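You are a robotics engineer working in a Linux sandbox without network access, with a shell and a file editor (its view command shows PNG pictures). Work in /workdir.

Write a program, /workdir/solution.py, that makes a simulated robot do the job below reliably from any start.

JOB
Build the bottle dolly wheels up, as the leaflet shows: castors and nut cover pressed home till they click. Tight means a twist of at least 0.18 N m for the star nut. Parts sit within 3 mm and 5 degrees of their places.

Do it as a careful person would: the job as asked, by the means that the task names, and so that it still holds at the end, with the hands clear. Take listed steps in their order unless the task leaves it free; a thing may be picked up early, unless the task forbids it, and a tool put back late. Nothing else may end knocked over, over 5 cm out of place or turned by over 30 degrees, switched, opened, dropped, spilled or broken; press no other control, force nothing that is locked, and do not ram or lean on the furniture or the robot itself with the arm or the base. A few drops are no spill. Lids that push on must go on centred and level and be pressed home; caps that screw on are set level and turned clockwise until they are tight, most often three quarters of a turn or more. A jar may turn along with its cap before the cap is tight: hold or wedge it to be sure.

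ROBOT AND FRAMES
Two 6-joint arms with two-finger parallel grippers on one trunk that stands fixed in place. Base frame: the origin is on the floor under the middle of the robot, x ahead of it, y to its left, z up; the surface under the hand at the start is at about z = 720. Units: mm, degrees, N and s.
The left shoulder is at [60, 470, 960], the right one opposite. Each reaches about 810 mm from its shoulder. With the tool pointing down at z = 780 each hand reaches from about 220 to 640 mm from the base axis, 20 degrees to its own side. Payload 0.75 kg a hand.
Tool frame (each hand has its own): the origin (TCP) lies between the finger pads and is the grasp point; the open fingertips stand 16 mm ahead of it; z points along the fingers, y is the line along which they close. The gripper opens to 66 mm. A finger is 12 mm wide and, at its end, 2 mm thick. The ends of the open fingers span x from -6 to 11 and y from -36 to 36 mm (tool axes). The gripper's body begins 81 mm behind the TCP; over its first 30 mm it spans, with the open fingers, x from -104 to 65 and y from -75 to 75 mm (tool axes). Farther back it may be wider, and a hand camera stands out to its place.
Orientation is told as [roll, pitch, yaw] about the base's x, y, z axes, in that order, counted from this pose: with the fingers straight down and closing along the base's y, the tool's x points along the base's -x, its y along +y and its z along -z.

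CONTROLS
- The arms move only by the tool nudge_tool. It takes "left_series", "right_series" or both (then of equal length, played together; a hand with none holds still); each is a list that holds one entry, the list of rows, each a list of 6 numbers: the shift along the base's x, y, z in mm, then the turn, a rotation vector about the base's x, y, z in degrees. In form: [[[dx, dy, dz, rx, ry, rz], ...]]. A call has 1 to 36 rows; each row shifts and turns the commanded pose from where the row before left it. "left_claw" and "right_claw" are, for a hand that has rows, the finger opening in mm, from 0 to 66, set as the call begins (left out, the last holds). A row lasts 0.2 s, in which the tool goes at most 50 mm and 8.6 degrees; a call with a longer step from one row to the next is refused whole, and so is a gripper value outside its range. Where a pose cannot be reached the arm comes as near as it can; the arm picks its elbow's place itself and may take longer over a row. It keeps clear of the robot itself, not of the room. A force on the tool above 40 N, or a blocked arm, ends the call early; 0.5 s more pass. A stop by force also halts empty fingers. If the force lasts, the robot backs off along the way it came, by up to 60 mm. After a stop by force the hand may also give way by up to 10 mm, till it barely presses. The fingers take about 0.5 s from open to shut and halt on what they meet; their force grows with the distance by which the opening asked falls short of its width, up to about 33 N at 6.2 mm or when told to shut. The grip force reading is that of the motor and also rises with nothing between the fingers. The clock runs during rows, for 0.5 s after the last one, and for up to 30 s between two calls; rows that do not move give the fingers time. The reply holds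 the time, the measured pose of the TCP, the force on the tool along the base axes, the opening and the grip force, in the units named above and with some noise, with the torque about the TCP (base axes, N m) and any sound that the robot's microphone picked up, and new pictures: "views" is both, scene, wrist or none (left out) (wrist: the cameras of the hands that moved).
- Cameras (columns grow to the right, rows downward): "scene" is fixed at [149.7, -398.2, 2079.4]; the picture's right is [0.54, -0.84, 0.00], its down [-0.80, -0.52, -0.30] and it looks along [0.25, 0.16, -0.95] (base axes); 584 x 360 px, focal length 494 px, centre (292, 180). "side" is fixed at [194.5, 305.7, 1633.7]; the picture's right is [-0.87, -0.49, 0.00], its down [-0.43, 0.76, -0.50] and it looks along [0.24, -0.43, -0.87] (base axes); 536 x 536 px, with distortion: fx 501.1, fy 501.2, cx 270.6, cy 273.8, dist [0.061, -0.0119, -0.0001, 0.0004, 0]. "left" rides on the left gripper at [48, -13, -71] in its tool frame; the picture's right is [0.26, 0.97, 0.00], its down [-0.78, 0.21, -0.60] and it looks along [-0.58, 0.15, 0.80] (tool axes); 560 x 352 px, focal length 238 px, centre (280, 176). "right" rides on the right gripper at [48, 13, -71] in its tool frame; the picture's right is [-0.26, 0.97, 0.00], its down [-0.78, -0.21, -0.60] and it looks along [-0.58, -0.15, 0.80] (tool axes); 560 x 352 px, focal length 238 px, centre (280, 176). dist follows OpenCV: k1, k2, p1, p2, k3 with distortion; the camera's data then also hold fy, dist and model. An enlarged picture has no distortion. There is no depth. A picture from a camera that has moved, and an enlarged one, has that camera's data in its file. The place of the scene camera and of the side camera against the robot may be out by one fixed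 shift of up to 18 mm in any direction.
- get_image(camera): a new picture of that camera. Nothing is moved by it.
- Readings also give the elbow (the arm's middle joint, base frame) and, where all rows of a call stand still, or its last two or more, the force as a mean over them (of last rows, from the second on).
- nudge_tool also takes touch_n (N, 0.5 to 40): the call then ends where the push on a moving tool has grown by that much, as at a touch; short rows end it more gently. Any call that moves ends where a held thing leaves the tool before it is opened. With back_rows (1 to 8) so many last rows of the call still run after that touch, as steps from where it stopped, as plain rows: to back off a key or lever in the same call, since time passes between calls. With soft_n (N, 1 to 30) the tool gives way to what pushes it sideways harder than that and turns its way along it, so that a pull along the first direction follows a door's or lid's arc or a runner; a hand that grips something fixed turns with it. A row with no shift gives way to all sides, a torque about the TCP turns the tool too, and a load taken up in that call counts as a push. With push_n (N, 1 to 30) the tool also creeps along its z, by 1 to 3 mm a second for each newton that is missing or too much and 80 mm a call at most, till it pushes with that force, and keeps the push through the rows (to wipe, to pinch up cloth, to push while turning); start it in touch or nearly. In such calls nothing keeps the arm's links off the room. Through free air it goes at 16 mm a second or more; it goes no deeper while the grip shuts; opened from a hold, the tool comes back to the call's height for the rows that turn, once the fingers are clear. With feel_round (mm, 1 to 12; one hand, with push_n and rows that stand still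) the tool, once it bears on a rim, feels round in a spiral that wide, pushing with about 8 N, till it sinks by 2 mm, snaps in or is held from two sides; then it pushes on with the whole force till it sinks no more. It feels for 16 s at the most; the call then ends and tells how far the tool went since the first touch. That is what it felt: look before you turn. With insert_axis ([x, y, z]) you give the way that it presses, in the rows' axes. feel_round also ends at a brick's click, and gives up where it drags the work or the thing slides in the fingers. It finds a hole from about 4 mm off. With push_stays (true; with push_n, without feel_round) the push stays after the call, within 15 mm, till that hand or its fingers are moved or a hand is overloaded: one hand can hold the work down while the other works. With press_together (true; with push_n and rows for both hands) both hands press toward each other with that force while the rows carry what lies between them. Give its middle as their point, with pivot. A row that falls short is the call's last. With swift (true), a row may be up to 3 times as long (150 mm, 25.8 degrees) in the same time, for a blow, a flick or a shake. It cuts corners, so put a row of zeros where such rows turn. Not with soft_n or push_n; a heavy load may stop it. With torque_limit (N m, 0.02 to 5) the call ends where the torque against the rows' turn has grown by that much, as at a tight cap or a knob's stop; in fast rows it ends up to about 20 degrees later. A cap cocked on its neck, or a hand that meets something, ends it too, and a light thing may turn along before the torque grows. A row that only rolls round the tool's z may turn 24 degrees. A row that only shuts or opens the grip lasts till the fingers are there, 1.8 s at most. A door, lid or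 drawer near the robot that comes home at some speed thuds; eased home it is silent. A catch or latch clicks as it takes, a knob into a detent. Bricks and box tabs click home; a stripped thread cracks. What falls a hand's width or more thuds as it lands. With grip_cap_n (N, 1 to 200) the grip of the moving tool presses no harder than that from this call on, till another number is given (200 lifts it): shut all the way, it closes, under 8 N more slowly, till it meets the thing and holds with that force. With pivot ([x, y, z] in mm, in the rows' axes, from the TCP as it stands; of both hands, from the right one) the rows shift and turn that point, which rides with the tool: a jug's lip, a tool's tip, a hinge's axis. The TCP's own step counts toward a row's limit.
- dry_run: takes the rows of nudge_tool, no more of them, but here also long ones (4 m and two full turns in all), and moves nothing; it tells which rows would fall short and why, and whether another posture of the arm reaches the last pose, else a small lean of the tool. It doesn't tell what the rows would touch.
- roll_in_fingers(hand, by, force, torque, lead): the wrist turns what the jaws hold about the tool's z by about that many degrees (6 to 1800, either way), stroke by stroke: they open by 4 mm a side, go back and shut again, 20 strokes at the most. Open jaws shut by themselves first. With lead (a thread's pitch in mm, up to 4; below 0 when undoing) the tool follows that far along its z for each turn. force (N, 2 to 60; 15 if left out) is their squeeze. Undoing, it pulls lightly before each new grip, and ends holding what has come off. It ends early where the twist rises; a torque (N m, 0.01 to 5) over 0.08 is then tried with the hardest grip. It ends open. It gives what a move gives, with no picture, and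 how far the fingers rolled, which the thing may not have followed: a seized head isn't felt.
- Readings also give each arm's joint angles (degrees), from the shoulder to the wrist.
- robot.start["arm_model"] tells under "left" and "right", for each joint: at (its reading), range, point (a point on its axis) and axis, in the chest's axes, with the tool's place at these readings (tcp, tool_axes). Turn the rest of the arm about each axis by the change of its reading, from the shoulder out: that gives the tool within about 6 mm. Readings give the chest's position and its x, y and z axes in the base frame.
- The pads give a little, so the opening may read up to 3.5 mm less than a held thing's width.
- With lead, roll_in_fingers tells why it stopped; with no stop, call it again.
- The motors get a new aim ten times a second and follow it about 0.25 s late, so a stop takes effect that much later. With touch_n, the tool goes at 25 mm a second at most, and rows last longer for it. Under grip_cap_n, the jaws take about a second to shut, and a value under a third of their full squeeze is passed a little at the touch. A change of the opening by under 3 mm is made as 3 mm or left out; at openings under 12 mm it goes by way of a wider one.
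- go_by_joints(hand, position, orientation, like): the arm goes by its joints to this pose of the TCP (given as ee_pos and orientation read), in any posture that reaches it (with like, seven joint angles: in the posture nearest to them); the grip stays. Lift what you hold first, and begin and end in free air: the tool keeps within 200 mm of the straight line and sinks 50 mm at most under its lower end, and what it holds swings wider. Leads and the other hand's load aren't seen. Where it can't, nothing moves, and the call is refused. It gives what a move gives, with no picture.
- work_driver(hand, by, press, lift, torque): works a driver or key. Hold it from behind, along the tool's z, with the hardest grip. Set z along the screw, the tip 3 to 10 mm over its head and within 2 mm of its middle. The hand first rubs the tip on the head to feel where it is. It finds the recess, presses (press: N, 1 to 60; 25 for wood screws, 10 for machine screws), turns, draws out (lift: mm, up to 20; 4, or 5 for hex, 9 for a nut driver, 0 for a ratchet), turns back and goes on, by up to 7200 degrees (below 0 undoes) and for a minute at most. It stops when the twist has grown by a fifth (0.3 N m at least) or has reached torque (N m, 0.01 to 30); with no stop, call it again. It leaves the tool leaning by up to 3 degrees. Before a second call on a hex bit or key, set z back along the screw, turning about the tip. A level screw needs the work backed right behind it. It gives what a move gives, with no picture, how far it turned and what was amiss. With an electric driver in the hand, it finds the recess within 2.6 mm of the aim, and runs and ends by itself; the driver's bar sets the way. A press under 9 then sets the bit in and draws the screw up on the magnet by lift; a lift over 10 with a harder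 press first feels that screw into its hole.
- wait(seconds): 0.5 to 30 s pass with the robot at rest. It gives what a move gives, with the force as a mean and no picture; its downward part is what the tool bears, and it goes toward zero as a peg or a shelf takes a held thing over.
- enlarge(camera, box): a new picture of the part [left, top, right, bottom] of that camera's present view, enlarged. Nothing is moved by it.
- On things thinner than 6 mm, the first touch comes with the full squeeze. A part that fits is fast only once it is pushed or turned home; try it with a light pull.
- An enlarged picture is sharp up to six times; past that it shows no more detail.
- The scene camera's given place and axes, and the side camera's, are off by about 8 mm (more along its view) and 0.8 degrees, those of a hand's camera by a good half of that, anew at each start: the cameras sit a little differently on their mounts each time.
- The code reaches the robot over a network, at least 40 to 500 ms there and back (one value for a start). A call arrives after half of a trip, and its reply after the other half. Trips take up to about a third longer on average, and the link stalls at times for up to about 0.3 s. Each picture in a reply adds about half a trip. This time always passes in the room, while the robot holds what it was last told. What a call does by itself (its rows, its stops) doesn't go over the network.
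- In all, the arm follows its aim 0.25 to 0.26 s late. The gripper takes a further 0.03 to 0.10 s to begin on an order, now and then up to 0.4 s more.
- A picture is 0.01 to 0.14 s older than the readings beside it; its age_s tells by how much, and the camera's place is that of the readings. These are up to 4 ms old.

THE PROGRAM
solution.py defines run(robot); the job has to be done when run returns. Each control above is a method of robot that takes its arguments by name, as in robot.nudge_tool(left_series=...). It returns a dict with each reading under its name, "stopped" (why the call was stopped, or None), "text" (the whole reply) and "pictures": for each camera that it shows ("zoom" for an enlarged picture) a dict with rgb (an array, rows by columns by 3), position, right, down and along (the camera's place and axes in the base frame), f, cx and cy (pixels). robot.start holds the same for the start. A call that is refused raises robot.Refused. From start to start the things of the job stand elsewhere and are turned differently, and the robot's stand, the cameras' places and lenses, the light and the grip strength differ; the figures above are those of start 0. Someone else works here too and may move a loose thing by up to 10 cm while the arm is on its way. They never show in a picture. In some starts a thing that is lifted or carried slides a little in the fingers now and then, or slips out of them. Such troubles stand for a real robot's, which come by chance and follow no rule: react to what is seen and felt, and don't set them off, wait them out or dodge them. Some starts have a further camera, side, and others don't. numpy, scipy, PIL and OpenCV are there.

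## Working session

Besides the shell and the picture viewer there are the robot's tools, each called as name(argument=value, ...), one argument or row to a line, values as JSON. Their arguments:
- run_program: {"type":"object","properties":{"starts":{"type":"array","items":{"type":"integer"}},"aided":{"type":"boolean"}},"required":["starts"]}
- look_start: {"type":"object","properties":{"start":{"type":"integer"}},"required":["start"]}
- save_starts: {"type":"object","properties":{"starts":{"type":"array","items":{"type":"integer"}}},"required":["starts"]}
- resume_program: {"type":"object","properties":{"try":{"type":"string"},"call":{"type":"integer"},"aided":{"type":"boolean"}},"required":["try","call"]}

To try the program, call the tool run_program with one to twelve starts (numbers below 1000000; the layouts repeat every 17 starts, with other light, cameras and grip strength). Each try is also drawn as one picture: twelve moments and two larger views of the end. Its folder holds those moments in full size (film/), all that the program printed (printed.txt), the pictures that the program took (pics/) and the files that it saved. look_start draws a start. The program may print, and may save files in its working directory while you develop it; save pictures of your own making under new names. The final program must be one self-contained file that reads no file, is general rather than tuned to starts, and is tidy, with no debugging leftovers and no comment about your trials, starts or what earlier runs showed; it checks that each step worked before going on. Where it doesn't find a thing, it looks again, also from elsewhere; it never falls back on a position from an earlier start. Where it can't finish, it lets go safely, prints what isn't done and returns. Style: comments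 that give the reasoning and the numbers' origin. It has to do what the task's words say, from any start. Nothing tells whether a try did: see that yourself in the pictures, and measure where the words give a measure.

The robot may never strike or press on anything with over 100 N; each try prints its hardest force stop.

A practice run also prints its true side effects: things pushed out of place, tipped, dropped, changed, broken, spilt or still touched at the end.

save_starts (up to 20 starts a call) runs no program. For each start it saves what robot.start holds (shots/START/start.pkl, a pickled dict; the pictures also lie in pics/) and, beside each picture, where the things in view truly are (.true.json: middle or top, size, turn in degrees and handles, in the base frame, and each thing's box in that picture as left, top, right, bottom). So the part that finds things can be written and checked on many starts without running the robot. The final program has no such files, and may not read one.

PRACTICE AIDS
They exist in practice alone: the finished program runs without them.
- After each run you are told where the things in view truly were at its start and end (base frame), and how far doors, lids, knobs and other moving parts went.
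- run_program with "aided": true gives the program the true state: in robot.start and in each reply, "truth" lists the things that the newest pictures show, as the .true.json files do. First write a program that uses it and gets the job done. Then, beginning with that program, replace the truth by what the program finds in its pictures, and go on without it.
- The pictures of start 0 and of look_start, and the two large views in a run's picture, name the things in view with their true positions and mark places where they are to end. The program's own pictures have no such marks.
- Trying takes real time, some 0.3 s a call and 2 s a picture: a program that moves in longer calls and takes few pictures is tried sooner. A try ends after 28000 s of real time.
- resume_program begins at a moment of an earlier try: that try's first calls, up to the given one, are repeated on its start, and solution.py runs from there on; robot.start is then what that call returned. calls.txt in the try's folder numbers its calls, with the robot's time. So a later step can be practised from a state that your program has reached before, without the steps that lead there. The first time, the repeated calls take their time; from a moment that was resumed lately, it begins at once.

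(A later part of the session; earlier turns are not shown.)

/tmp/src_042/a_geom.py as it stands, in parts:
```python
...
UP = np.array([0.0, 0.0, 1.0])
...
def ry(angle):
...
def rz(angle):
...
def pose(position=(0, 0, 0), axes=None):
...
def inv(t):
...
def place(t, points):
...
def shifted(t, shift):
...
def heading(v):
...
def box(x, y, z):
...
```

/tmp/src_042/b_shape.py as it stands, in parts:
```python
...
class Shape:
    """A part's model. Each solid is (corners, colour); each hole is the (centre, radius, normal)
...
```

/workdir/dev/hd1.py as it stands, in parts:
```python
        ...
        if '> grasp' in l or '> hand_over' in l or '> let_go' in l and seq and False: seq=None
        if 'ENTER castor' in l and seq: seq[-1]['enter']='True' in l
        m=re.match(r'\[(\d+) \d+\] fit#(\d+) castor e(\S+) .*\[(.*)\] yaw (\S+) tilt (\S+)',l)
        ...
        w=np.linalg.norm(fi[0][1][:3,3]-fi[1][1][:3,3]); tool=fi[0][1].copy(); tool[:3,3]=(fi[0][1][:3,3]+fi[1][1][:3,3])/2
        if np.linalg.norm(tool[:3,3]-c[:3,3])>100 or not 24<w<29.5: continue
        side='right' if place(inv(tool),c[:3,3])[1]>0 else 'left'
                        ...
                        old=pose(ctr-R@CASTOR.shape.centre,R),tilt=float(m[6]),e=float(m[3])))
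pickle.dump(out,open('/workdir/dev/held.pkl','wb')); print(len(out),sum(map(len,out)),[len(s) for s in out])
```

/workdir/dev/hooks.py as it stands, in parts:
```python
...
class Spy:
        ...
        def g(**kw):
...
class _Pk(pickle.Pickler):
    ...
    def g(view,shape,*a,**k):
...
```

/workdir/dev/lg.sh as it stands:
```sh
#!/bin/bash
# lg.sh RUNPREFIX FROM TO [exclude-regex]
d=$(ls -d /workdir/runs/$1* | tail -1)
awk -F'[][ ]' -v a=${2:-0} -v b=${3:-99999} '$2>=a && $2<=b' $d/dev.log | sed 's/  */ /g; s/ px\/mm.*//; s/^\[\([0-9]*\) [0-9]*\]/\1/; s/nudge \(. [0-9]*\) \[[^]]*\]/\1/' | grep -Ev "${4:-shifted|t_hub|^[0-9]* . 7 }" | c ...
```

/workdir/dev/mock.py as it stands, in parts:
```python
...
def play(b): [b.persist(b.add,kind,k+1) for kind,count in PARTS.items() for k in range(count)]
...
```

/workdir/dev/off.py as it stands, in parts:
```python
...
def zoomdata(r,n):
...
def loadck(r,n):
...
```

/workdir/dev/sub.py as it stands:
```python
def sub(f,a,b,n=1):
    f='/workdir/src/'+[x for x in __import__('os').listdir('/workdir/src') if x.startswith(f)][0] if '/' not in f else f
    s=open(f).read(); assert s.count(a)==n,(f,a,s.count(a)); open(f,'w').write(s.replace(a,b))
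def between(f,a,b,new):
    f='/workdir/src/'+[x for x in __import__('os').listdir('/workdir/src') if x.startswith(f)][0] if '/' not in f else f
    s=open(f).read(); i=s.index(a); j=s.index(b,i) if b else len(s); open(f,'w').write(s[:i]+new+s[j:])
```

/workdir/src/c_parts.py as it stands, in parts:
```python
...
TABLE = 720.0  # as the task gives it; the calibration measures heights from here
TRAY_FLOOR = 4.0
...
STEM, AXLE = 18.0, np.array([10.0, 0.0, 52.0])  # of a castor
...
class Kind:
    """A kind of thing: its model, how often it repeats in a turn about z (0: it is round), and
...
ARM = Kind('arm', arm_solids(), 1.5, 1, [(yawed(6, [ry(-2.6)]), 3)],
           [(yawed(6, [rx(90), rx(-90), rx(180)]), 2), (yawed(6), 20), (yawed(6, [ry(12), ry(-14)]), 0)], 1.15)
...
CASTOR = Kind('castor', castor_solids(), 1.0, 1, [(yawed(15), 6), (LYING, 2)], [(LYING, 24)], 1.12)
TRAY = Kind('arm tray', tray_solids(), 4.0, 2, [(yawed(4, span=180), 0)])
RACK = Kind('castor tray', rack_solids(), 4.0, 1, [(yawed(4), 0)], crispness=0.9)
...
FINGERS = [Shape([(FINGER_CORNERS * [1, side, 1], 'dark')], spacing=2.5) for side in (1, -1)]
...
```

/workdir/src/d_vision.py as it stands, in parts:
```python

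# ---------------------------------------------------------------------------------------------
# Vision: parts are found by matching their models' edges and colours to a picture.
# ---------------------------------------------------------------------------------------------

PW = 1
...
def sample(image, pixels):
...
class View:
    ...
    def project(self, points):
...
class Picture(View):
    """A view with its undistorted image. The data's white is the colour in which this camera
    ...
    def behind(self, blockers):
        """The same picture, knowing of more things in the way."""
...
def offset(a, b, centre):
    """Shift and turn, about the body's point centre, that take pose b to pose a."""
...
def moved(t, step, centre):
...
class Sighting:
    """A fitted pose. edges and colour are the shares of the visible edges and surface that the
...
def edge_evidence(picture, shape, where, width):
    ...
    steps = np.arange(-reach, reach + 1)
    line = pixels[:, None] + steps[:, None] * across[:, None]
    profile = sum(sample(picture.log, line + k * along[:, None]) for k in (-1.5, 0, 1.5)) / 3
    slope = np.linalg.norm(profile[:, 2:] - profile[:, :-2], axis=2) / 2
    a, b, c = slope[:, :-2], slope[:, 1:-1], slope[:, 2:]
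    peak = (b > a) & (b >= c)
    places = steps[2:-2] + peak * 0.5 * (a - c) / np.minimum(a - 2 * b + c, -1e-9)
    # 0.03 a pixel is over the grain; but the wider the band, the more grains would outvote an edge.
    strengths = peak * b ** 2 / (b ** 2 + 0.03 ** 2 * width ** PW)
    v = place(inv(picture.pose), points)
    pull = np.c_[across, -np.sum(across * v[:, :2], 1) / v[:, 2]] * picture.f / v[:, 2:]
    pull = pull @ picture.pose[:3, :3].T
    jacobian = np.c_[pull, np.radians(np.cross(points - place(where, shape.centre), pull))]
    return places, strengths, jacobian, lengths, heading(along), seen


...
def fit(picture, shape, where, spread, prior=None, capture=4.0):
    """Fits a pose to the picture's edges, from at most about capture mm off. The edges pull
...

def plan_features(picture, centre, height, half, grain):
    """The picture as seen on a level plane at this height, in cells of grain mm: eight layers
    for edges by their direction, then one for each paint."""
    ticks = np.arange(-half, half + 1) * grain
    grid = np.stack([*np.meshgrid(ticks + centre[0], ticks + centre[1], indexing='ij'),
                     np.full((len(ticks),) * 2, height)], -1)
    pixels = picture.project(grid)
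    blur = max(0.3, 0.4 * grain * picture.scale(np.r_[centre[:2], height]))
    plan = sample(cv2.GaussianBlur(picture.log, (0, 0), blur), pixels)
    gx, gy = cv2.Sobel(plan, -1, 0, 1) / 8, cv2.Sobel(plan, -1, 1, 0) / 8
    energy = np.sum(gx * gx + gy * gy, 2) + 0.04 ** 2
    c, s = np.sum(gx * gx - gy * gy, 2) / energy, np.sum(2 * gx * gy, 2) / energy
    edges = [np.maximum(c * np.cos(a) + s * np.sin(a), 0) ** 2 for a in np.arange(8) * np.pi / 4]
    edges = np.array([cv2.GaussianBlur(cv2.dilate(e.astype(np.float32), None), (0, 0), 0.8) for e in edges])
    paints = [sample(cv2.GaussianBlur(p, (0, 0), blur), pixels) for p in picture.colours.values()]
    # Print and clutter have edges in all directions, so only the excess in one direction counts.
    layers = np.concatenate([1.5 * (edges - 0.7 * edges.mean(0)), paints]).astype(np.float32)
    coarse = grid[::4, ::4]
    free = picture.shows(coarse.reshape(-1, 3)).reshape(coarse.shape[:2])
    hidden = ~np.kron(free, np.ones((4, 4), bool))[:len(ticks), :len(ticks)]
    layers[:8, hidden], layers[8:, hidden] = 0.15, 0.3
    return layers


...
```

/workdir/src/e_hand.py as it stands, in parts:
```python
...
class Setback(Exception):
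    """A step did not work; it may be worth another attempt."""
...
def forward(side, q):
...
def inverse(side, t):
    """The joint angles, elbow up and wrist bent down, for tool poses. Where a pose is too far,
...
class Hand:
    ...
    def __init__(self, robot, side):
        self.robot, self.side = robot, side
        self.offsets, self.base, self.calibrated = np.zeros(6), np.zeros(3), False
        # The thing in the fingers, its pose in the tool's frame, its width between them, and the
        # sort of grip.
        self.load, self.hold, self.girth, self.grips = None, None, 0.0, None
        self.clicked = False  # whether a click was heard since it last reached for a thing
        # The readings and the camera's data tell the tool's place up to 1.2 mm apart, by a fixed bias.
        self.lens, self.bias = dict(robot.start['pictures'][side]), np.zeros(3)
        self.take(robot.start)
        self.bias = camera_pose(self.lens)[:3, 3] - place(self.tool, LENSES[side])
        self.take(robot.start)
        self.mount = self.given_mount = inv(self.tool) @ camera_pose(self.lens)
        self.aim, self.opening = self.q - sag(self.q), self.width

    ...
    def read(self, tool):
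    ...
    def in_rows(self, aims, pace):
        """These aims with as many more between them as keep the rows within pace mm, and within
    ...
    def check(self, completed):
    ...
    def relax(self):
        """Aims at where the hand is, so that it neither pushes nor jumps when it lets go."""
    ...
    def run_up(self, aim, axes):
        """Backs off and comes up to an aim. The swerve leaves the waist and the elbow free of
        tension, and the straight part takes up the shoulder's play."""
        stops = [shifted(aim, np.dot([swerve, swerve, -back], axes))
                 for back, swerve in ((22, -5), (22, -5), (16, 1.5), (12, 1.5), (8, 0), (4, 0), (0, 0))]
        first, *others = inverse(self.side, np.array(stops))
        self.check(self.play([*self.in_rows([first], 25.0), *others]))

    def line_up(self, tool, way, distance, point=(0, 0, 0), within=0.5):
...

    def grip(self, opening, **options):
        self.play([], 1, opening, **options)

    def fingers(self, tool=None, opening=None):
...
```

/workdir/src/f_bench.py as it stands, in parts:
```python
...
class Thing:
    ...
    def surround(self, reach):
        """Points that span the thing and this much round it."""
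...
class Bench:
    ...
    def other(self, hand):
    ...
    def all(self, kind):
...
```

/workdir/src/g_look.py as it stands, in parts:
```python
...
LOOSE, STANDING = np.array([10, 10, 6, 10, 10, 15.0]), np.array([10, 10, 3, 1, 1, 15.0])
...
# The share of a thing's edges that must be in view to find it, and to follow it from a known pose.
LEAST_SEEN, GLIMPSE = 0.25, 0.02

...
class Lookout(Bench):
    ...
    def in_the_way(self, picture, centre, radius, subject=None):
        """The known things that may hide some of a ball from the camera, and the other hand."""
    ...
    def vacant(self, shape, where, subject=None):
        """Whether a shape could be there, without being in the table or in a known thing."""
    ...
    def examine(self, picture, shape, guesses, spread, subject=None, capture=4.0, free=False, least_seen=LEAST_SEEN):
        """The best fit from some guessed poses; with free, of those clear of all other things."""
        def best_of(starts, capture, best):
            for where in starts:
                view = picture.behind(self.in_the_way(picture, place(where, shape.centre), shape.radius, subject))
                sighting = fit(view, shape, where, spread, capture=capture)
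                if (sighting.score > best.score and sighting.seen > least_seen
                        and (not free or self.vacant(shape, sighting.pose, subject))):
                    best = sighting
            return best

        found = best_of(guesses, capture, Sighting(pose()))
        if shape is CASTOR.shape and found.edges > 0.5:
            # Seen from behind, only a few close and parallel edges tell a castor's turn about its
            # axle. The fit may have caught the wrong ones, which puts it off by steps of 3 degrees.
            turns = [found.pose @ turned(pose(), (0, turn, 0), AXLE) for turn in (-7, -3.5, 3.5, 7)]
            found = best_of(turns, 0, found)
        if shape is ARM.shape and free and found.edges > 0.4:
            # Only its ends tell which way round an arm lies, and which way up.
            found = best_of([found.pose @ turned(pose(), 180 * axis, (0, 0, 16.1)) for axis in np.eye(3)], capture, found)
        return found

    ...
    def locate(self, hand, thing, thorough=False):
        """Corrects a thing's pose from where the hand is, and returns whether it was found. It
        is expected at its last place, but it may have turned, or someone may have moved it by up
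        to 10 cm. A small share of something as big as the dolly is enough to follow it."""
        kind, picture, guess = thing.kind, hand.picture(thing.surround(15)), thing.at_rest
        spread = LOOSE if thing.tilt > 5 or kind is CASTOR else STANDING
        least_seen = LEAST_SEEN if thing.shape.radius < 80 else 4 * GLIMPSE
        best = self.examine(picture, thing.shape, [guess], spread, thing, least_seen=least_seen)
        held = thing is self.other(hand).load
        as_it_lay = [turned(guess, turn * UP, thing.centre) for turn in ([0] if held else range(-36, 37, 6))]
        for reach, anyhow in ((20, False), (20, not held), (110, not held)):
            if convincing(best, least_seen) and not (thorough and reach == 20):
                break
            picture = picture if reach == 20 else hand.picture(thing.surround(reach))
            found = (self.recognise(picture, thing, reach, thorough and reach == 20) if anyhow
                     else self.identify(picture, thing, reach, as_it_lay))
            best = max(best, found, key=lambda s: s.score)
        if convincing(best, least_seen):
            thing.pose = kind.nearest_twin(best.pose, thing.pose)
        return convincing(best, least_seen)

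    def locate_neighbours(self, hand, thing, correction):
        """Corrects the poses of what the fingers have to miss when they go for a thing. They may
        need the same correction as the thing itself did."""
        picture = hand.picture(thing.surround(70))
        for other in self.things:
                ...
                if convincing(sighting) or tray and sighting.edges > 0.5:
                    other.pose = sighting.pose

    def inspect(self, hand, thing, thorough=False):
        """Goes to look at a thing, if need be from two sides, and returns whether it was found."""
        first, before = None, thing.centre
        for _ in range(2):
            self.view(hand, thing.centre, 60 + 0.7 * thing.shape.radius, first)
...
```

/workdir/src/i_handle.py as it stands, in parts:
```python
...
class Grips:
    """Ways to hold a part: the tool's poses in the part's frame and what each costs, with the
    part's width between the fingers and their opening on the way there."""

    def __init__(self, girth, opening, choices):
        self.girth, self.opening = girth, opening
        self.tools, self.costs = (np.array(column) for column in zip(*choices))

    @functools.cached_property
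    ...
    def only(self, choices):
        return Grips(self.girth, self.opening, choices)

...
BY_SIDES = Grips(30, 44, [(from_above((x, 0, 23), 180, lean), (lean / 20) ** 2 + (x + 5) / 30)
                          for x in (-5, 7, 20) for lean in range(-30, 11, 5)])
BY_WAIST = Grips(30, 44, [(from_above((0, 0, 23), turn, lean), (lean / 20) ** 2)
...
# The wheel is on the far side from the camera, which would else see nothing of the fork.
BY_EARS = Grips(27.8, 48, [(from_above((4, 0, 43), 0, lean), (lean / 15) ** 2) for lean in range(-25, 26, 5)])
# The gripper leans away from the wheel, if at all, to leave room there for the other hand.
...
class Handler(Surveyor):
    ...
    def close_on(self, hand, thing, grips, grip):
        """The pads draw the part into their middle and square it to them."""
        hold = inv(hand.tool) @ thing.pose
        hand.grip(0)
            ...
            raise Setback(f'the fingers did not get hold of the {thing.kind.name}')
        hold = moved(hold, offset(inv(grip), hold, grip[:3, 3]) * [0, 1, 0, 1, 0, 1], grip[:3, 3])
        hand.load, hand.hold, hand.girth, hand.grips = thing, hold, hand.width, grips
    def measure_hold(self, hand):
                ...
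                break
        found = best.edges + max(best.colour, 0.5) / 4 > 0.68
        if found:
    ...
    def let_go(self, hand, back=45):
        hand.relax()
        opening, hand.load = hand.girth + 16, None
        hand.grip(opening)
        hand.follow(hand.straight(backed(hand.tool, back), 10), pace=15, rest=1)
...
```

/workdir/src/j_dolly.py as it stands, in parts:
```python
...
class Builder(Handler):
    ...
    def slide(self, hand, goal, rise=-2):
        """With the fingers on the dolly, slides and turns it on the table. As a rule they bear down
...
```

View /workdir/view/a.png

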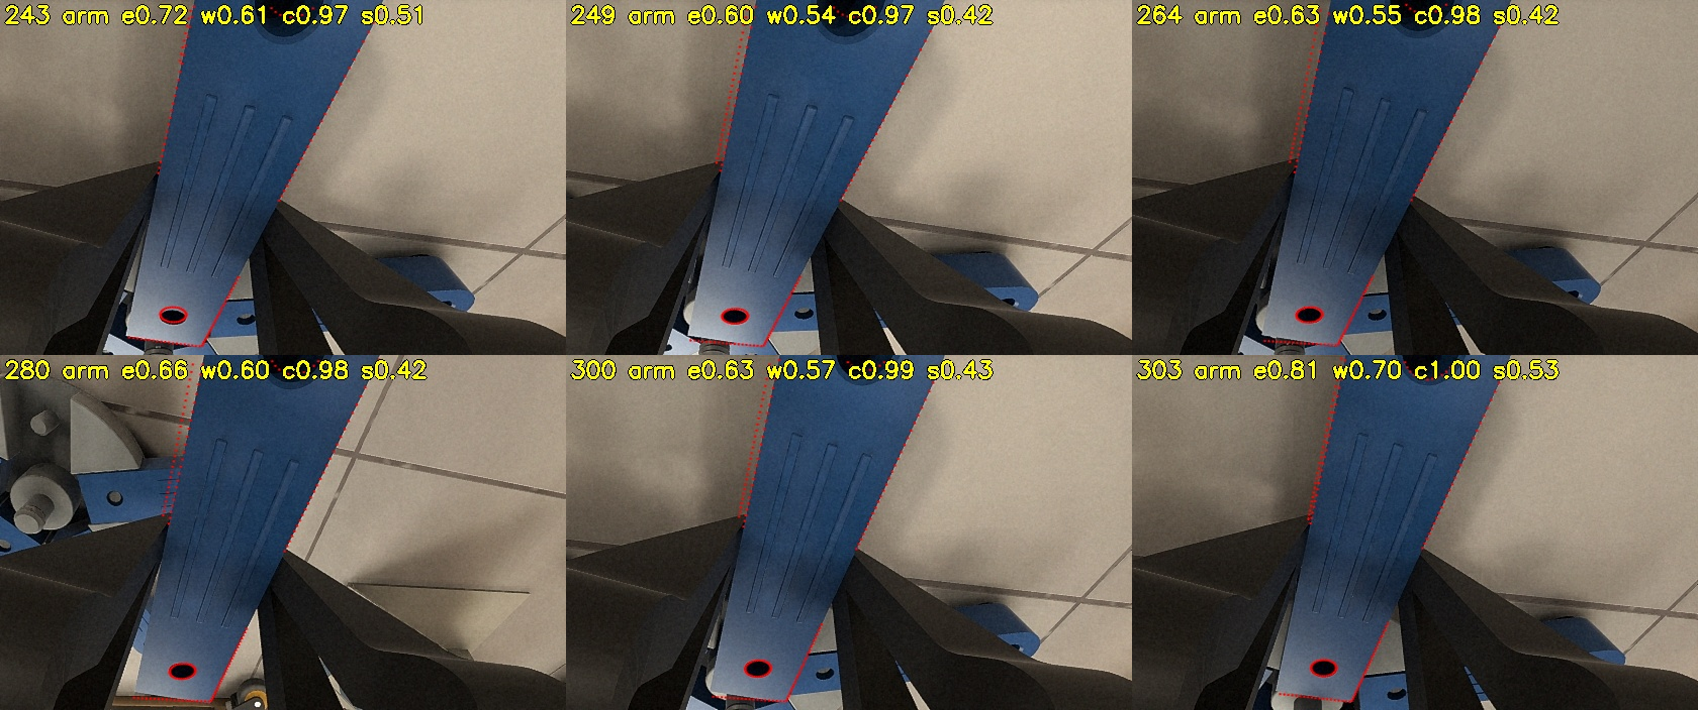

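```bash
cd /workdir; cat > /tmp/p1.py <<'E'
exec(open('/workdir/dev/sub.py').read())
sub('d_',"PW = 1\n\n\n","")
sub('d_',"width ** PW","width ** 1.3")
sub('d_',"# ---------------------------------------------------------------------------------------------\n\ndef ramp","# ---------------------------------------------------------------------------------------------\n\ndef ramp")
sub('d_',"def plan_features(",'''def castor_from_behind(picture, guesses, spread):
    """A good guess for a castor that is seen from behind. Only a few close and parallel edges then
    tell its turn about the axle, and a plain fit catches the wrong ones. So the wheel is fitted by
    itself, and the dark fork's back edge is sought round it."""
    where = max((fit(picture.behind([(FORK, guess)]), WHEEL, guess, spread) for guess in guesses),
                key=lambda sighting: sighting.score).pose
    turns = pose(AXLE, ry(np.arange(-30, 30, 0.2))) @ pose(-AXLE)
    for settled in (False, True):
        where = fit(picture, CASTOR.shape, where, spread, capture=0).pose if settled else where
        edges = np.array([place(where @ turn, box((-12,), range(-12, 13), (25,))) for turn in turns])
        # The highlights on the steel collar must not count for more than any light ground.
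        light = np.minimum(sample(picture.smooth, picture.project(edges)).max(2), 1.1 * picture.white.max())
        where = where @ turns[10 + np.convolve(light.mean(1), [1] * 10 + [0] + [-1] * 10, 'valid').argmax()]
    return where


def plan_features(''')
sub('c_',"TRAY = Kind('arm tray'","""WHEEL, FORK = (Shape([solid for solid in CASTOR.model[0] if solid[1] in paints], spacing=1.0)
               for paints in (('tyre', 'yellow'), ('dark',)))
TRAY = Kind('arm tray'""")

# hand
sub('e_',"""        # The thing in the fingers, its pose in the tool's frame, its width between them, and the
        # sort of grip.
        self.load, self.hold, self.girth, self.grips = None, None, 0.0, None
""","""        # The thing in the fingers, its pose in the tool's frame and its width between them; the
        # sort of grip, and the one that was meant.
        self.load, self.hold, self.girth, self.grips, self.meant = None, None, 0.0, None, None
""")
sub('e_',"""        first, *others = inverse(self.side, np.array(stops))
        self.check(self.play([*self.in_rows([first], 25.0), *others]))
""","""        here = forward(self.side, self.aim)
        clear = shifted(here, -axes[2] * np.clip(12 - axes[2] @ (aim - here)[:3, 3], 0, 12))
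        aims = inverse(self.side, np.array([clear] + stops))
        self.check(self.play([*self.in_rows(aims[:2], 25.0), *aims[2:]]))
""")
sub('e_',"""        \"\"\"Backs off and comes up to an aim. The swerve""","""        \"\"\"Backs straight off and comes up to an aim. The swerve""")
sub('e_',"""    def grip(self, opening, **options):
        self.play([], 1, opening, **options)
""","""    def grip(self, opening):
        self.play([], 1, opening)

    def squared(self, hold):
        \"\"\"The pads draw a part into their middle and square it to them.\"\"\"
        point = self.meant[:3, 3]
        return moved(hold, offset(inv(self.meant), hold, point) * [0, 1, 0, 1, 0, 1], point)
""")

# look
sub('g_',"LEAST_SEEN, GLIMPSE = 0.25, 0.02","LEAST_SEEN, GLIMPSE = 0.25, 0.008")
sub('g_',"4 * GLIMPSE","0.08")
between('g_',"        def best_of(starts, capture, best):","        if shape is ARM.shape and free",'''        def best_of(starts, spread, best):
            for where in starts:
                view = picture.behind(self.in_the_way(picture, place(where, shape.centre), shape.radius, subject))
                sighting = fit(view, shape, where, spread, capture=capture)
                if (sighting.score > best.score and sighting.seen > least_seen
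                        and (not free or self.vacant(shape, sighting.pose, subject))):
                    best = sighting
            return best

        found = best_of(guesses, spread, Sighting(pose()))
        if shape is CASTOR.shape and subject not in (self.left.load, self.right.load) and place(found.pose, AXLE)[2] > TABLE + 51:
            # Only an upright castor has its wheel so high. From above the wheel hides the fork, which
            # alone would tell that.
            upright = [pose(place(found.pose, AXLE), rz(heading(found.pose[:3, 1]) + turn)) @ pose(-AXLE) for turn in (-90, 90)]
            upright = best_of(upright, np.minimum(spread, STANDING), Sighting(pose()))
            found = upright if upright.score > found.score - 0.05 else found
''')
sub('g_',"for axis in np.eye(3)], capture, found)","for axis in np.eye(3)], spread, found)")
sub('g_',"""        spread = LOOSE if thing.tilt > 5 or kind is CASTOR else STANDING
""","""        held = thing is self.other(hand).load
        spread = (10, 10, 10, 3, 3, 3) if held else LOOSE if thing.tilt > 5 else STANDING
""")
sub('g_',"""        held = thing is self.other(hand).load
        as_it_lay""","""        as_it_lay""")
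sub('g_',"""                    other.pose = sighting.pose
""","""                    other.pose = sighting.pose
                if tray:  # its height counts only against the thing, which stands in it or beside it
                    inside = (np.abs(place(inv(other.pose), thing.centre)) < other.shape.hull.max(0))[:2].all()
                    error = place(thing.pose, thing.shape.hull)[:, 2].min() - inside * TRAY_FLOOR - other.pose[2, 3]
                    other.pose = shifted(other.pose, (abs(error) < 7) * error * UP)
""")

# handle
sub('i_','''    part's width between the fingers and their opening on the way there."""

    def __init__(self, girth, opening, choices):
        self.girth, self.opening = girth, opening
''','''    part's width between the fingers and their opening on the way there. Flat faces can only slide
    and turn between the pads."""

    def __init__(self, girth, opening, choices, flat=False):
        self.girth, self.opening, self.flat = girth, opening, flat
''')
sub('i_',"return Grips(self.girth, self.opening, choices)","return Grips(self.girth, self.opening, choices, self.flat)")
sub('i_',"for x in (-5, 7, 20) for lean in range(-30, 11, 5)])","for x in (-5, 7, 20) for lean in range(-30, 11, 5)], flat=True)")
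sub('i_',"for lean in range(-25, 26, 5)])","for lean in range(-25, 26, 5)],\n                flat=True)")
sub('i_','''        """The pads draw the part into their middle and square it to them."""
''','')
between('i_',"        hold = moved(hold, offset(inv(grip)","        found = best.edges + max",'''        hand.load, hand.girth, hand.grips, hand.meant = thing, hand.width, grips, grip
        hand.hold = hand.squared(hold)

    def measure_hold(self, hand):
        """Finds how the load sits in the fingers, which shift it as they close and may let it slide.
        As it must be there, a lower bar will do: the dark parts show few edges from so near, and
        glare may hide the colour."""
        thing, picture, flat = hand.load, hand.picture(hand.load.surround(6)), hand.grips.flat
        hold = hand.squared(hand.hold) if flat else hand.hold
        doubt = np.kron(np.eye(2), hand.tool[:3, :3]) * ((4, 0.7, 4, 1, 5, 0.8) if flat else (3, 3, 3, 4, 4, 4))
        slips = np.vstack([np.eye(6), -np.eye(6)])[::2] * [7, 7, 7, 12, 12, 12]
        best, spread = Sighting(thing.pose), doubt @ doubt.T
        for steps in ([np.zeros(6)], slips):
            guesses, capture = [hand.tool @ moved(hold, step, inv(hold)[:3, 3]) for step in steps], 4
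            if hand.grips is BY_EARS:
                guesses, capture = [castor_from_behind(picture, guesses, spread)], 0
            best = max(best, self.examine(picture, thing.shape, guesses, spread, thing, capture),
                       key=lambda sighting: sighting.score - 0.02 * (sighting is not best))
            if best.edges > 0.66:
                break
''')
sub('i_','''        hand.relax()
        opening, hand.load = hand.girth + 16, None
''','''        before = hand.tool
        hand.relax()
        if hand.load in self.things and np.linalg.norm((hand.tool - before)[:3, 3]) > 10:
            raise Setback(f'the {hand.load.kind.name} has come off its support')
        opening, hand.load = hand.girth + 16, None
''')
E
python3 /tmp/p1.py; head -12 src/d_vision.py
cat > dev/hd6.py <<'E'
# data set of held arms
s=open('/workdir/dev/hd1.py').read().replace('ENTER castor','ENTER arm').replace(r'\) castor e',r'\) arm e').replace('(\\d+) castor e','(\\d+) arm e').replace('24<w<29.5','27<w<31').replace('CASTOR','ARM').replace('held.pkl','heldarm.pkl')
exec(s)
E
python3 dev/hd6.py
cat > dev/hd7.py <<'E'
exec(open('/workdir/dev/off.py').read())
import sys
kind,grips,f={'arm':(ARM,BY_SIDES,'heldarm'),'castor':(CASTOR,BY_EARS,'held')}[sys.argv[1]]
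D=pickle.load(open('/workdir/dev/%s.pkl'%f,'rb'))
def picof(e):
    d=zoomdata(e['run'],e['file']); d['white']=e['white']
    return Picture(d,e['cam'],[(FINGERS[k],w) for k,w in e['fi']])
Lookout.examine=_ex
b=loadck('046_start72',332); b.things=[]; b.in_the_way=lambda *a:[]
class H(Hand):
    tool=None
    def __init__(s): pass
    def picture(s,p): return s.pic
h=H(); b.left=h
for i,seq in enumerate(D):
    if len(seq)<3: continue
    h.hold=inv(seq[0]['tool'])@seq[0]['old']; h.grips=grips; h.load=Thing(kind,pose())
    h.meant=min(grips.tools,key=lambda t:np.abs(t[:3,:3]-h.hold[:3,:3].T).sum())
    if np.abs(h.meant[:3,:3]-h.hold[:3,:3].T).max()>0.3: continue
    out=[];es=[];old=[]
    for e in seq[:14]:
        h.tool=e['tool']; h.pic=picof(e); h.load.pose=h.tool@h.hold
        ex=b.examine; got=[]
        b.examine=lambda *a,**k:(got.append(ex(*a,**k)),got[-1])[1]
        ok=b.measure_hold(h); del b.examine
        p=(-46.2,0,5.2) if kind is ARM else (0,0,0)
        out.append(np.r_[place(h.hold,p),offset(h.hold,inv(h.meant),np.zeros(3))[3:]]); es.append(max(g.edges for g in got)); old.append(e['e'])
    out=np.array(out); d=np.abs(np.diff(out,axis=0))
    print(i,seq[0]['run'][-2:],seq[0]['n'],len(out),'mean',out.mean(0).round(1),'med step',np.median(d,0).round(1),'max',d.max(0).round(1)[:3],'e %.2f %.2f old %.2f'%(np.mean(es),min(es),min(old)))
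E
python3 dev/hd7.py arm
```

```text
# ---------------------------------------------------------------------------------------------
# Vision: parts are found by matching their models' edges and colours to a picture.
# ---------------------------------------------------------------------------------------------

def ramp(value, low, high):
    return np.clip((value - low) / (high - low), 0, 1)


def camera_pose(data):
    u, _, v = np.linalg.svd(np.array([data['right'], data['down'], data['along']]).T)
62 370 [5, 4, 4, 4, 1, 5, 5, 6, 18, 14, 1, 4, 5, 5, 5, 5, 19, 5, 4, 5, 19, 5, 4, 4, 4, 4, 1, 4, 5, 5, 4, 1, 4, 16, 6, 4, 4, 4, 4, 16, 5, 4, 1, 29, 1, 8, 5, 5, 5, 6, 1, 5, 4, 4, 9, 4, 6, 5, 6, 5, 5, 5]
0 68 125 5 mean [-37.1  -0.9  25.   -0.1  -0.    0.8] med step [0.1 0.1 0.1 0.2 0.1 0.1] max [0.1 0.1 0.2] e 0.77 0.76 old 0.76
1 68 173 4 mean [-66.    0.6  23.6  -0.8  -0.1  -0.2] med step [0.  0.1 0.  0.1 0.  0. ] max [0.2 0.1 0.1] e 0.71 0.70 old 0.70
2 68 218 4 mean [-48.2  -0.2  26.7  -0.2  -0.1   0.1] med step [0.1 0.1 0.1 0.1 0.1 0. ] max [0.1 0.1 0.1] e 0.73 0.72 old 0.72
3 68 264 4 mean [-37.5  -0.2  22.6  -0.1   0.   -0.2] med step [0.  0.1 0.  0.2 0.  0. ] max [0.1 0.1 0.1] e 0.75 0.72 old 0.70
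5 68 330 5 mean [-47.7  -0.8  37.3   0.5  -2.7   0.3] med step [1.  0.  2.1 0.3 2.3 0.1] max [2.7 3.2 7.3] e 0.73 0.66 old 0.49
6 70 116 5 mean [-41.    0.4  16.3   0.2   4.5   0.3] med step [0.1 0.  0.1 0.1 0.  0. ] max [0.4 0.1 0.4] e 0.84 0.83 old 0.83
7 70 148 6 mean [-40.7   0.1  16.1   0.6   4.2   0.7] med step [0.1 0.1 0.  0.1 0.  0. ] max [0.5 0.1 0.5] e 0.82 0.74 old 0.75
8 70 184 14 mean [-43.6   0.8  21.5   0.1  -0.5  -0.2] med step [0.2 0.1 0.2 0.1 0.2 0. ] max [0.6 0.2 1.6] e 0.79 0.74 old 0.49
9 70 261 14 mean [-42.5   0.8  20.4   0.1  -0.6  -0.2] med step [0.1 0.1 0.1 0.1 0.1 0. ] max [0.4 0.3 2.3] e 0.80 0.77 old 0.48
11 70 343 4 mean [-41.    0.3  17.    0.2   4.5   0.4] med step [0.1 0.1 0.1 0.2 0.1 0.1] max [0.6 0.2 0.5] e 0.83 0.80 old 0.80
12 72 105 5 mean [-40.6  -1.4  17.1   0.3  -0.7   1.2] med step [0.  0.1 0.1 0.1 0.1 0. ] max [0.  0.1 0.1] e 0.81 0.80 old 0.80
13 72 139 5 mean [-38.7  -0.6  17.4   0.5  -1.3   0.2] med step [0.  0.  0.  0.1 0.  0. ] max [0.1 0.1 2.9] e 0.81 0.80 old 0.80
14 72 172 5 mean [-40.9  -0.9  17.3   0.4  -0.8   0.4] med step [0.  0.  0.  0.  0.1 0. ] max [0.6 1.2 2.8] e 0.78 0.71 old 0.61
15 72 203 5 mean [-40.3  -1.   17.4   0.4   0.    0.6] med step [0.  0.  0.1 0.1 0.  0. ] max [0.  0.1 0.1] e 0.81 0.80 old 0.77
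16 72 234 14 mean [-39.8  -0.6  20.7   0.5  -2.3   0. ] med step [0.  0.1 0.1 0.2 0.1 0.1] max [0.3 0.4 3.5] e 0.80 0.77 old 0.60
17 73 110 5 mean [-39.9  -0.5  19.6   0.4  -0.1   0.4] med step [0.  0.1 0.1 0.1 0.1 0. ] max [0.1 0.1 0.2] e 0.78 0.74 old 0.74
18 73 186 4 mean [-36.4  -0.1  21.5   0.7   0.2  -0.1] med step [0.  0.1 0.1 0.2 0.  0. ] max [0.1 0.2 0.1] e 0.79 0.79 old 0.79
19 73 215 5 mean [-38.8   0.1  24.7   0.4   0.   -0.3] med step [0.1 0.1 0.1 0.3 0.2 0.1] max [0.2 0.2 0.3] e 0.76 0.75 old 0.75
20 73 253 14 mean [-40.1  -0.1  22.6   0.8  -1.2  -0.1] med step [0.  0.1 0.1 0.2 0.2 0. ] max [0.2 0.2 0.7] e 0.74 0.72 old 0.74
21 73 342 5 mean [-42.6  -0.2  21.7   0.8  -0.2  -0. ] med step [0.1 0.1 0.6 0.1 0.4 0. ] max [0.2 0.2 2.1] e 0.77 0.75 old 0.76
22 74 112 4 mean [-40.6  -0.3  16.1   0.5   4.1   0.3] med step [0.  0.1 0.1 0.2 0.1 0. ] max [0.1 0.2 0.2] e 0.79 0.78 old 0.78
23 74 142 4 mean [-40.3  -0.3  15.3   0.9   4.    0.4] med step [0.  0.  0.1 0.1 0.1 0. ] max [0.1 0.1 0.3] e 0.78 0.77 old 0.78
24 74 187 4 mean [-40.2  -0.4  16.4   0.7   4.4   0.7] med step [0.  0.1 0.2 0.1 0.3 0. ] max [0.9 0.2 0.4] e 0.80 0.78 old 0.77
25 74 217 4 mean [-40.3   0.1  16.4   0.5   4.5  -0. ] med step [1.  0.2 0.7 0.2 0.5 0.1] max [1.3 0.4 0.9] e 0.81 0.79 old 0.79
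27 74 265 4 mean [-40.1  -0.4  16.5   1.   -0.9   0.6] med step [0.  0.  0.1 0.1 0.1 0.1] max [0.  0.1 0.3] e 0.78 0.76 old 0.77
28 75 113 5 mean [-41.5   0.3  18.2  -0.    4.5  -0.1] med step [0.1 0.  0.1 0.2 0.2 0. ] max [0.8 0.2 0.6] e 0.79 0.77 old 0.71
29 75 146 5 mean [-39.3   0.4  19.5   0.3   3.4  -0.4] med step [0.2 0.  0.3 0.1 0.3 0. ] max [1.1 0.3 1.4] e 0.81 0.76 old 0.76
30 75 196 4 mean [-38.6   0.2  19.8   0.5   4.2  -0.2] med step [0.  0.1 0.1 0.1 0.  0. ] max [0.1 0.1 0.4] e 0.79 0.78 old 0.78
32 75 243 4 mean [-39.2  -0.7  18.8   0.8   3.5   0.8] med step [0.9 0.2 0.5 0.5 0.1 0.1] max [2.  0.5 0.8] e 0.76 0.74 old 0.77
33 75 275 14 mean [-39.    0.2  13.7  -0.4   2.4  -0.2] med step [0.  0.2 0.3 0.1 0.2 0.1] max [0.8 0.3 1.4] e 0.81 0.78 old 0.78
34 76 115 6 mean [-40.2  -0.3  19.2   0.4  -0.9   0.3] med step [0.  0.  0.1 0.2 0.2 0.1] max [0.1 1.  3. ] e 0.78 0.78 old 0.78
35 76 159 4 mean [-52.8  -0.1  17.1   0.2   0.2   0.2] med step [0.  0.  0.  0.1 0.1 0. ] max [0.1 0.1 0.2] e 0.75 0.74 old 0.74
36 76 188 4 mean [-40.6  -0.2  17.4   0.4   0.3   0.1] med step [0.1 0.  0.1 0.  0.1 0. ] max [0.1 0.1 0.2] e 0.77 0.77 old 0.77
37 76 220 4 mean [-40.7  -0.4  16.4   0.5   0.3   0.3] med step [0.  0.1 0.1 0.2 0.  0. ] max [0.1 0.1 0.2] e 0.78 0.77 old 0.77
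38 76 249 4 mean [-41.4  -0.5  17.5   0.4   0.2   0.4] med step [0.1 0.  0.1 0.  0.1 0. ] max [0.1 0.  0.2] e 0.76 0.76 old 0.76
39 77 109 14 mean [-38.   -0.1  23.    0.5  -2.4  -0. ] med step [0.1 0.  0.3 0.1 0.4 0. ] max [0.2 0.2 0.7] e 0.80 0.78 old 0.69
40 77 184 5 mean [-47.3  -0.   30.5   0.4  -0.4   0.1] med step [0.1 0.  0.1 0.1 0.2 0. ] max [0.2 0.1 0.4] e 0.72 0.72 old 0.72
41 77 233 4 mean [-50.   -0.   26.1   0.1  -0.    0.1] med step [0.1 0.1 0.3 0.2 0.1 0. ] max [0.1 0.2 0.4] e 0.73 0.72 old 0.72
43 77 279 14 mean [-35.9  -0.2  25.1   0.5  -2.   -0. ] med step [0.1 0.1 0.2 0.2 0.2 0. ] max [0.3 0.2 0.7] e 0.75 0.67 old 0.59
45 77 434 8 mean [-52.3  -0.1  20.5  -0.4  -0.2   0. ] med step [0.1 0.1 0.1 0.4 0.1 0.1] max [0.1 0.1 0.3] e 0.71 0.68 old 0.69
46 79 109 5 mean [-40.3   0.1  20.9   0.1   4.5   0.2] med step [0.2 0.  0.1 0.  0.1 0. ] max [0.3 0.1 0.4] e 0.84 0.83 old 0.83
47 79 144 5 mean [-51.9   0.1  21.6   0.6   0.2  -0. ] med step [0.  0.1 0.2 0.4 0.1 0. ] max [0.  0.2 0.3] e 0.75 0.72 old 0.62
48 79 192 5 mean [-65.3   1.   18.    0.6   0.3  -0.7] med step [0.  0.1 0.2 0.3 0.1 0. ] max [0.1 0.2 0.6] e 0.74 0.72 old 0.73
49 79 227 6 mean [-39.5   0.3  18.    0.2   4.9  -0. ] med step [0.1 0.  0.1 0.1 0.  0. ] max [0.5 0.2 0.5] e 0.84 0.82 old 0.81
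51 79 279 5 mean [-38.5   0.   23.8   0.4   0.3   0.4] med step [0.1 0.1 0.1 0.4 0.1 0.1] max [0.3 0.3 0.4] e 0.83 0.79 old 0.55
52 81 109 4 mean [-40.5  -0.4  16.4   0.3  -0.1   0.3] med step [0.  0.1 0.  0.1 0.1 0. ] max [0.  0.1 0. ] e 0.80 0.79 old 0.79
53 81 140 4 mean [-40.9  -0.2  16.4   0.    0.2  -0.1] med step [0.  0.1 0.  0.3 0.  0. ] max [0.1 0.2 0.1] e 0.80 0.79 old 0.79
54 81 168 9 mean [-39.4  -0.1  20.8   1.   -0.6  -0.1] med step [0.  0.  0.1 0.1 0.2 0. ] max [0.1 0.1 0.5] e 0.79 0.78 old 0.79
55 81 220 4 mean [-37.9  -0.3  15.7   0.7  -0.2   0.3] med step [0.  0.1 0.1 0.  0.1 0.1] max [0.  0.1 0.1] e 0.80 0.77 old 0.77
56 81 249 6 mean [-52.4  -0.2  17.3   0.5   0.4  -0.1] med step [0.  0.1 0.1 0.4 0.  0. ] max [0.  0.3 0.4] e 0.74 0.73 old 0.72
57 83 116 5 mean [-43.6   0.   33.3   0.3  -1.2  -0.4] med step [0.1 0.1 0.2 0.1 0.3 0.1] max [0.4 0.1 0.8] e 0.70 0.69 old 0.70
58 83 167 6 mean [-49.3  -0.1  23.2   0.1  -0.5  -0.2] med step [0.1 0.  0.2 0.  0.1 0.1] max [0.2 0.2 0.7] e 0.71 0.70 old 0.70
59 83 224 5 mean [-33.9  -0.2  27.2   0.4  -0.4   0. ] med step [0.1 0.1 0.1 0.3 0.2 0.1] max [0.1 0.2 0.4] e 0.79 0.78 old 0.78
60 83 275 5 mean [-64.2   0.3  22.2   0.5   0.3  -0.1] med step [0.  0.2 0.1 0.1 0.1 0.1] max [0.1 0.2 0.3] e 0.73 0.72 old 0.72
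61 83 324 5 mean [-37.9  -0.2  21.2   0.1   4.1  -0.1] med step [0.1 0.1 0.2 0.2 0.2 0. ] max [0.2 0.2 0.7] e 0.77 0.73 old 0.73
```

```bash
cd /workdir; W=150 dev/lg.sh 046_start73 252 324 't_hub|^[0-9]* . [678] |fit#[0-9]* arm|TEXT' | sed 's/ step .*//' | head -90
```

```text
253 > take_aim left arm
254 l 17 -> [418.6, 66.1, 852.3] F [-3.8, 3.8, -0.2] M [0.03, 0.05, 0.04] w 28.9 
256 fit#131 t_dolly e0.77 w0.68 c0.94 s0.49 [481.6 -47.9 746.1] yaw -124.7 tilt 0.2
256 mis [ 58.69 100.72 111.4 -0.46 0.68 0.16]
257 l 4 -> [355.6, -33.8, 783.3] F [-1.7, 4.1, 1.1] M [0.03, 0.04, -0.01] w 28.9 
261 lined up [ 0.37 -1.1 -2.17 -0.22 -0.23 0.08]
263 fit#134 t_dolly e0.84 w0.82 c0.92 s0.18 [481.2 -46.6 746.3] yaw -124.3 tilt 0.0
263 mis [-1.08 0.43 23.75 -1.34 0.09 -0.57]
264 shifted [ 0.7 -1.34 -5.4 -0.6 -0.26 0.09]
266 ENTER arm [-1.5 0. ] False [-0.29 -1.01 18.68 -1.93 -0.16 -0.49]
269 lined up [ 0.52 -0.09 -3.71 0.02 -0.2 0.16]
271 fit#138 t_dolly e0.84 w0.82 c0.95 s0.17 [481.1 -44.1 746. ] yaw -124.6 tilt 0.0
271 mis [-1.3 -1.8 25.43 0.56 -0.34 0.01]
276 lined up [-0.37 -0.26 -3.55 0.2 0.02 -0.06]
278 fit#141 t_dolly e0.86 w0.83 c0.98 s0.17 [483. -43.7 745.4] yaw -125.1 tilt 0.0
278 mis [-2.25 -0.1 25.91 -1.01 -0.62 0.42]
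279 lined up [-0.27 0.25 -3.94 -0.07 -0.03 -0.17]
281 fit#144 t_dolly e0.85 w0.83 c0.96 s0.17 [482.6 -43.8 745.6] yaw -125.4 tilt 0.0
281 mis [ 0.08 -0.25 25.04 0.08 -0.15 0.44]
282 shifted [ 1.82 -1.19 -4.92 -0.48 -0.4 -0.22]
284 ENTER arm [-1.5 0. ] False [ 1.96 -1.73 20.52 -0.4 -0.55 0.22]
286 lined up [ 0.4 -0.05 -4.46 0.17 0.14 0.25]
288 fit#148 t_dolly e0.86 w0.82 c0.95 s0.16 [482.6 -43.6 745.5] yaw -125.5 tilt 0.0
288 mis [-0.57 -0.71 25.77 -0.18 -0.43 -0.08]
291 lined up [-0.38 0.75 -3.45 -0.16 0. -0.05]
293 fit#151 t_dolly e0.86 w0.83 c0.95 s0.18 [482.4 -43.6 745.8] yaw -125.5 tilt 0.0
293 mis [ 0.11 -1.05 23.45 -0.4 -0.12 0.02]
294 l 5 -> [364.3, -31.7, 759.5] F [0.0, 0.4, 5.8] M [-0.03, -0.13, -0.02] w 28.9 
294 shifted [ 1.47 -1.18 -3.6 -0.51 -0.41 -0.11]
296 ENTER arm [0. 0.] False [ 1.66 -2.44 20.26 -0.91 -0.53 -0.1 ]
297 lined up [-0.43 0.12 -4.58 0.16 0.12 0. ]
299 fit#155 t_dolly e0.85 w0.82 c0.94 s0.18 [482.5 -43.8 745.9] yaw -125.4 tilt 0.0
299 mis [-1.38 2.64 25.55 -0.25 0.02 -0.06]
300 shifted [ 1.63 -1.1 -4.44 -0.41 -0.53 -0.02]
302 ENTER arm [-3. 0.] False [ 0.39 1.42 21.58 -0.66 -0.51 -0.08]
302 > take_aim left arm
305 fit#159 t_dolly e0.78 w0.76 c0.94 s0.46 [480.9 -44.9 746.1] yaw -125.8 tilt 0.0
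305 mis [ 76.66 42.1 108.71 0.96 0.43 1.84]
306 l 4 -> [361.0, -28.9, 785.8] F [-0.2, -1.1, 1.7] M [0.05, 0.07, -0.03] w 28.9 
307 lined up [ 0.7 -0.3 -2.41 -0.29 -0.14 0.3 ]
309 fit#162 t_dolly e0.86 w0.83 c0.93 s0.18 [482. -43.8 746.2] yaw -125.5 tilt 0.0
309 mis [-1.49 0.99 23.45 0.06 -0.01 -0.58]
311 lined up [ 0.21 -0.36 -3.85 0.03 -0.17 0.11]
313 fit#165 t_dolly e0.85 w0.82 c0.94 s0.18 [482.3 -43.8 746.1] yaw -125.4 tilt 0.0
313 mis [-0.53 2.01 25.31 -0.54 0.14 -0.2 ]
314 shifted [ 1.57 -1.11 -4.39 -0.42 -0.41 -0.04]
316 ENTER arm [-1.5 1.2] False [ 1.14 0.76 21.31 -0.96 -0.27 -0.24]
319 lined up [-0.69 -0. -5.76 -0. 0.02 -0.05]
321 fit#169 t_dolly e0.85 w0.80 c0.97 s0.17 [482.4 -43.9 745.9] yaw -125.3 tilt 0.0
321 mis [-1.63 0.27 27.06 -1.28 0.39 -0.01]
322 shifted [ -0.92 0.66 -14.31 0.21 0.12 -0.08]
324 fit#172 t_dolly e0.88 w0.86 c0.89 s0.24 [481.5 -43.3 746.5] yaw -125.3 tilt 0.0
324 mis [-1.53 0.6 11.48 0.72 -0.23 -0.16]
324 ENTER arm [-1.5 -1.2] True [-1.53 0.6 11.48 0.72 -0.23 -0.16]
```

```bash
cd /workdir; W=150 dev/lg.sh 046_start77 108 168 '^[0-9]* . [678] |fit#[0-9]* arm|TEXT' | sed 's/ step .*//' | head -70
```

```text
109 > take_aim left arm
110 l 25 -> [347.8, -47.6, 819.7] F [-4.6, 7.4, -0.3] M [-0.02, -0.08, 0.06] w 29.0 
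112 fit#52 t_hub e0.83 w0.73 c0.95 s0.54 [455.8 -74.9 745.5] yaw 26.3 tilt 0.0
112 mis [-100.99 -58.38 79.63 -0.01 0.15 -0.12]
113 l 4 -> [449.6, 17.7, 785.7] F [0.1, -0.3, 1.0] M [0.07, 0.03, 0.05] w 29.0 
114 lined up [ 0.08 -0.07 -4.61 -0.08 0.07 -0.03]
116 fit#54 t_hub e0.77 w0.73 c0.85 s0.13 [455.9 -75.8 746.1] yaw 26.3 tilt 0.0
116 mis [-1.51 3.74 26.07 -0.78 -0.63 -0.07]
121 lined up [-1.31 0.42 -5.14 0.04 0.13 0.12]
123 fit#56 t_hub e0.78 w0.75 c0.89 s0.12 [453.8 -75.9 746.1] yaw 26.6 tilt 0.0
123 mis [ 2.07 1.96 27.28 -1.18 0.74 -0.35]
126 lined up [-0.45 0.15 -4.08 -0.08 -0.01 -0.09]
128 fit#58 t_hub e0.75 w0.72 c0.89 s0.13 [451.9 -75. 746. ] yaw 26.8 tilt 0.0
128 mis [ 1.52 -0.09 25.63 -0.76 -0.44 -0.27]
129 shifted [ 2.03 -1.92 -3.31 -0.68 -0.49 -0. ]
131 ENTER arm [-1.5 0. ] False [ 3.69 -2.2 22.81 -1.45 -0.93 -0.27]
132 lined up [ 0.2 0.52 -4.77 0.23 0.2 -0.02]
134 fit#61 t_hub e0.78 w0.75 c0.89 s0.14 [451.9 -74.8 746.4] yaw 27.0 tilt 0.0
134 mis [-0.66 -0.22 25.61 -0.06 -0.31 -0.02]
137 lined up [-0.07 0.33 -4.16 -0.23 -0.14 0.06]
139 fit#63 t_hub e0.73 w0.71 c0.88 s0.13 [449.2 -73.8 746. ] yaw 27.4 tilt 0.0
139 mis [ 1.85 0.44 26.48 -0.51 0.23 -0.51]
141 lined up [-0.33 0.16 -3.98 0.01 -0.04 0.09]
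143 fit#65 t_hub e0.74 w0.71 c0.77 s0.14 [448.2 -72.1 746.2] yaw 27.7 tilt 0.0
143 mis [ 0.68 -1.27 25.44 -0.55 0.28 -0.28]
144 shifted [ 2.06 -2.03 -3.43 -0.7 -0.57 0.03]
146 ENTER arm [-1.5 0. ] False [ 2.93 -3.5 22.54 -1.25 -0.29 -0.26]
147 lined up [-0.17 0.15 -4.04 0.13 0.13 -0.16]
149 fit#68 t_hub e0.75 w0.72 c0.87 s0.15 [448. -71.9 746.3] yaw 27.9 tilt 0.0
149 mis [ 0.62 -0.89 24.87 -0.04 0.01 0.05]
150 shifted [ 1.9 -1.66 -3.15 -0.59 -0.47 -0. ]
152 ENTER arm [0. 0.] False [ 2.66 -2.72 22.17 -0.63 -0.46 0.04]
153 lined up [-0.53 -0.01 -4.62 0.14 0.06 -0.04]
155 fit#71 t_hub e0.77 w0.73 c0.82 s0.16 [447.7 -71.6 746.2] yaw 28.2 tilt 0.0
155 mis [-1.49 3.14 26.41 -0.49 0.11 -0.32]
159 lined up [-0.78 0.44 -5.49 -0.14 -0.08 -0.06]
161 fit#73 t_hub e0.71 w0.68 c0.88 s0.14 [445.4 -71.4 746.1] yaw 28.7 tilt 0.0
161 mis [ 1.24 1.63 26.67 -0.62 0.6 -0.32]
162 lined up [ 0.47 0.04 -3.75 0.23 -0.16 0.39]
164 fit#75 t_hub e0.76 w0.71 c0.87 s0.16 [445.1 -71.1 746.3] yaw 29.1 tilt 0.0
164 mis [-1.6 1.82 24.98 -0.49 -0.23 -0.8 ]
165 shifted [ -0.48 1.04 -12.36 0.2 0.16 -0. ]
167 fit#77 t_hub e0.84 w0.79 c0.86 s0.26 [444.7 -71.3 746.2] yaw 29.4 tilt 0.0
167 mis [-1.22 1.65 11.9 0.32 0.46 -1.18]
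167 ENTER arm [-3. 0.] True [-1.22 1.65 11.9 0.32 0.46 -1.18]
168 l 5 -> [432.5, 14.4, 742.2] F [-5.1, 6.7, 6.2] M [-0.24, 0.05, -0.1] w 28.8 
168 shifted [ 0.65 -0.1 -10.58 -0.2 -0.14 0.04]
168 > slide left
```

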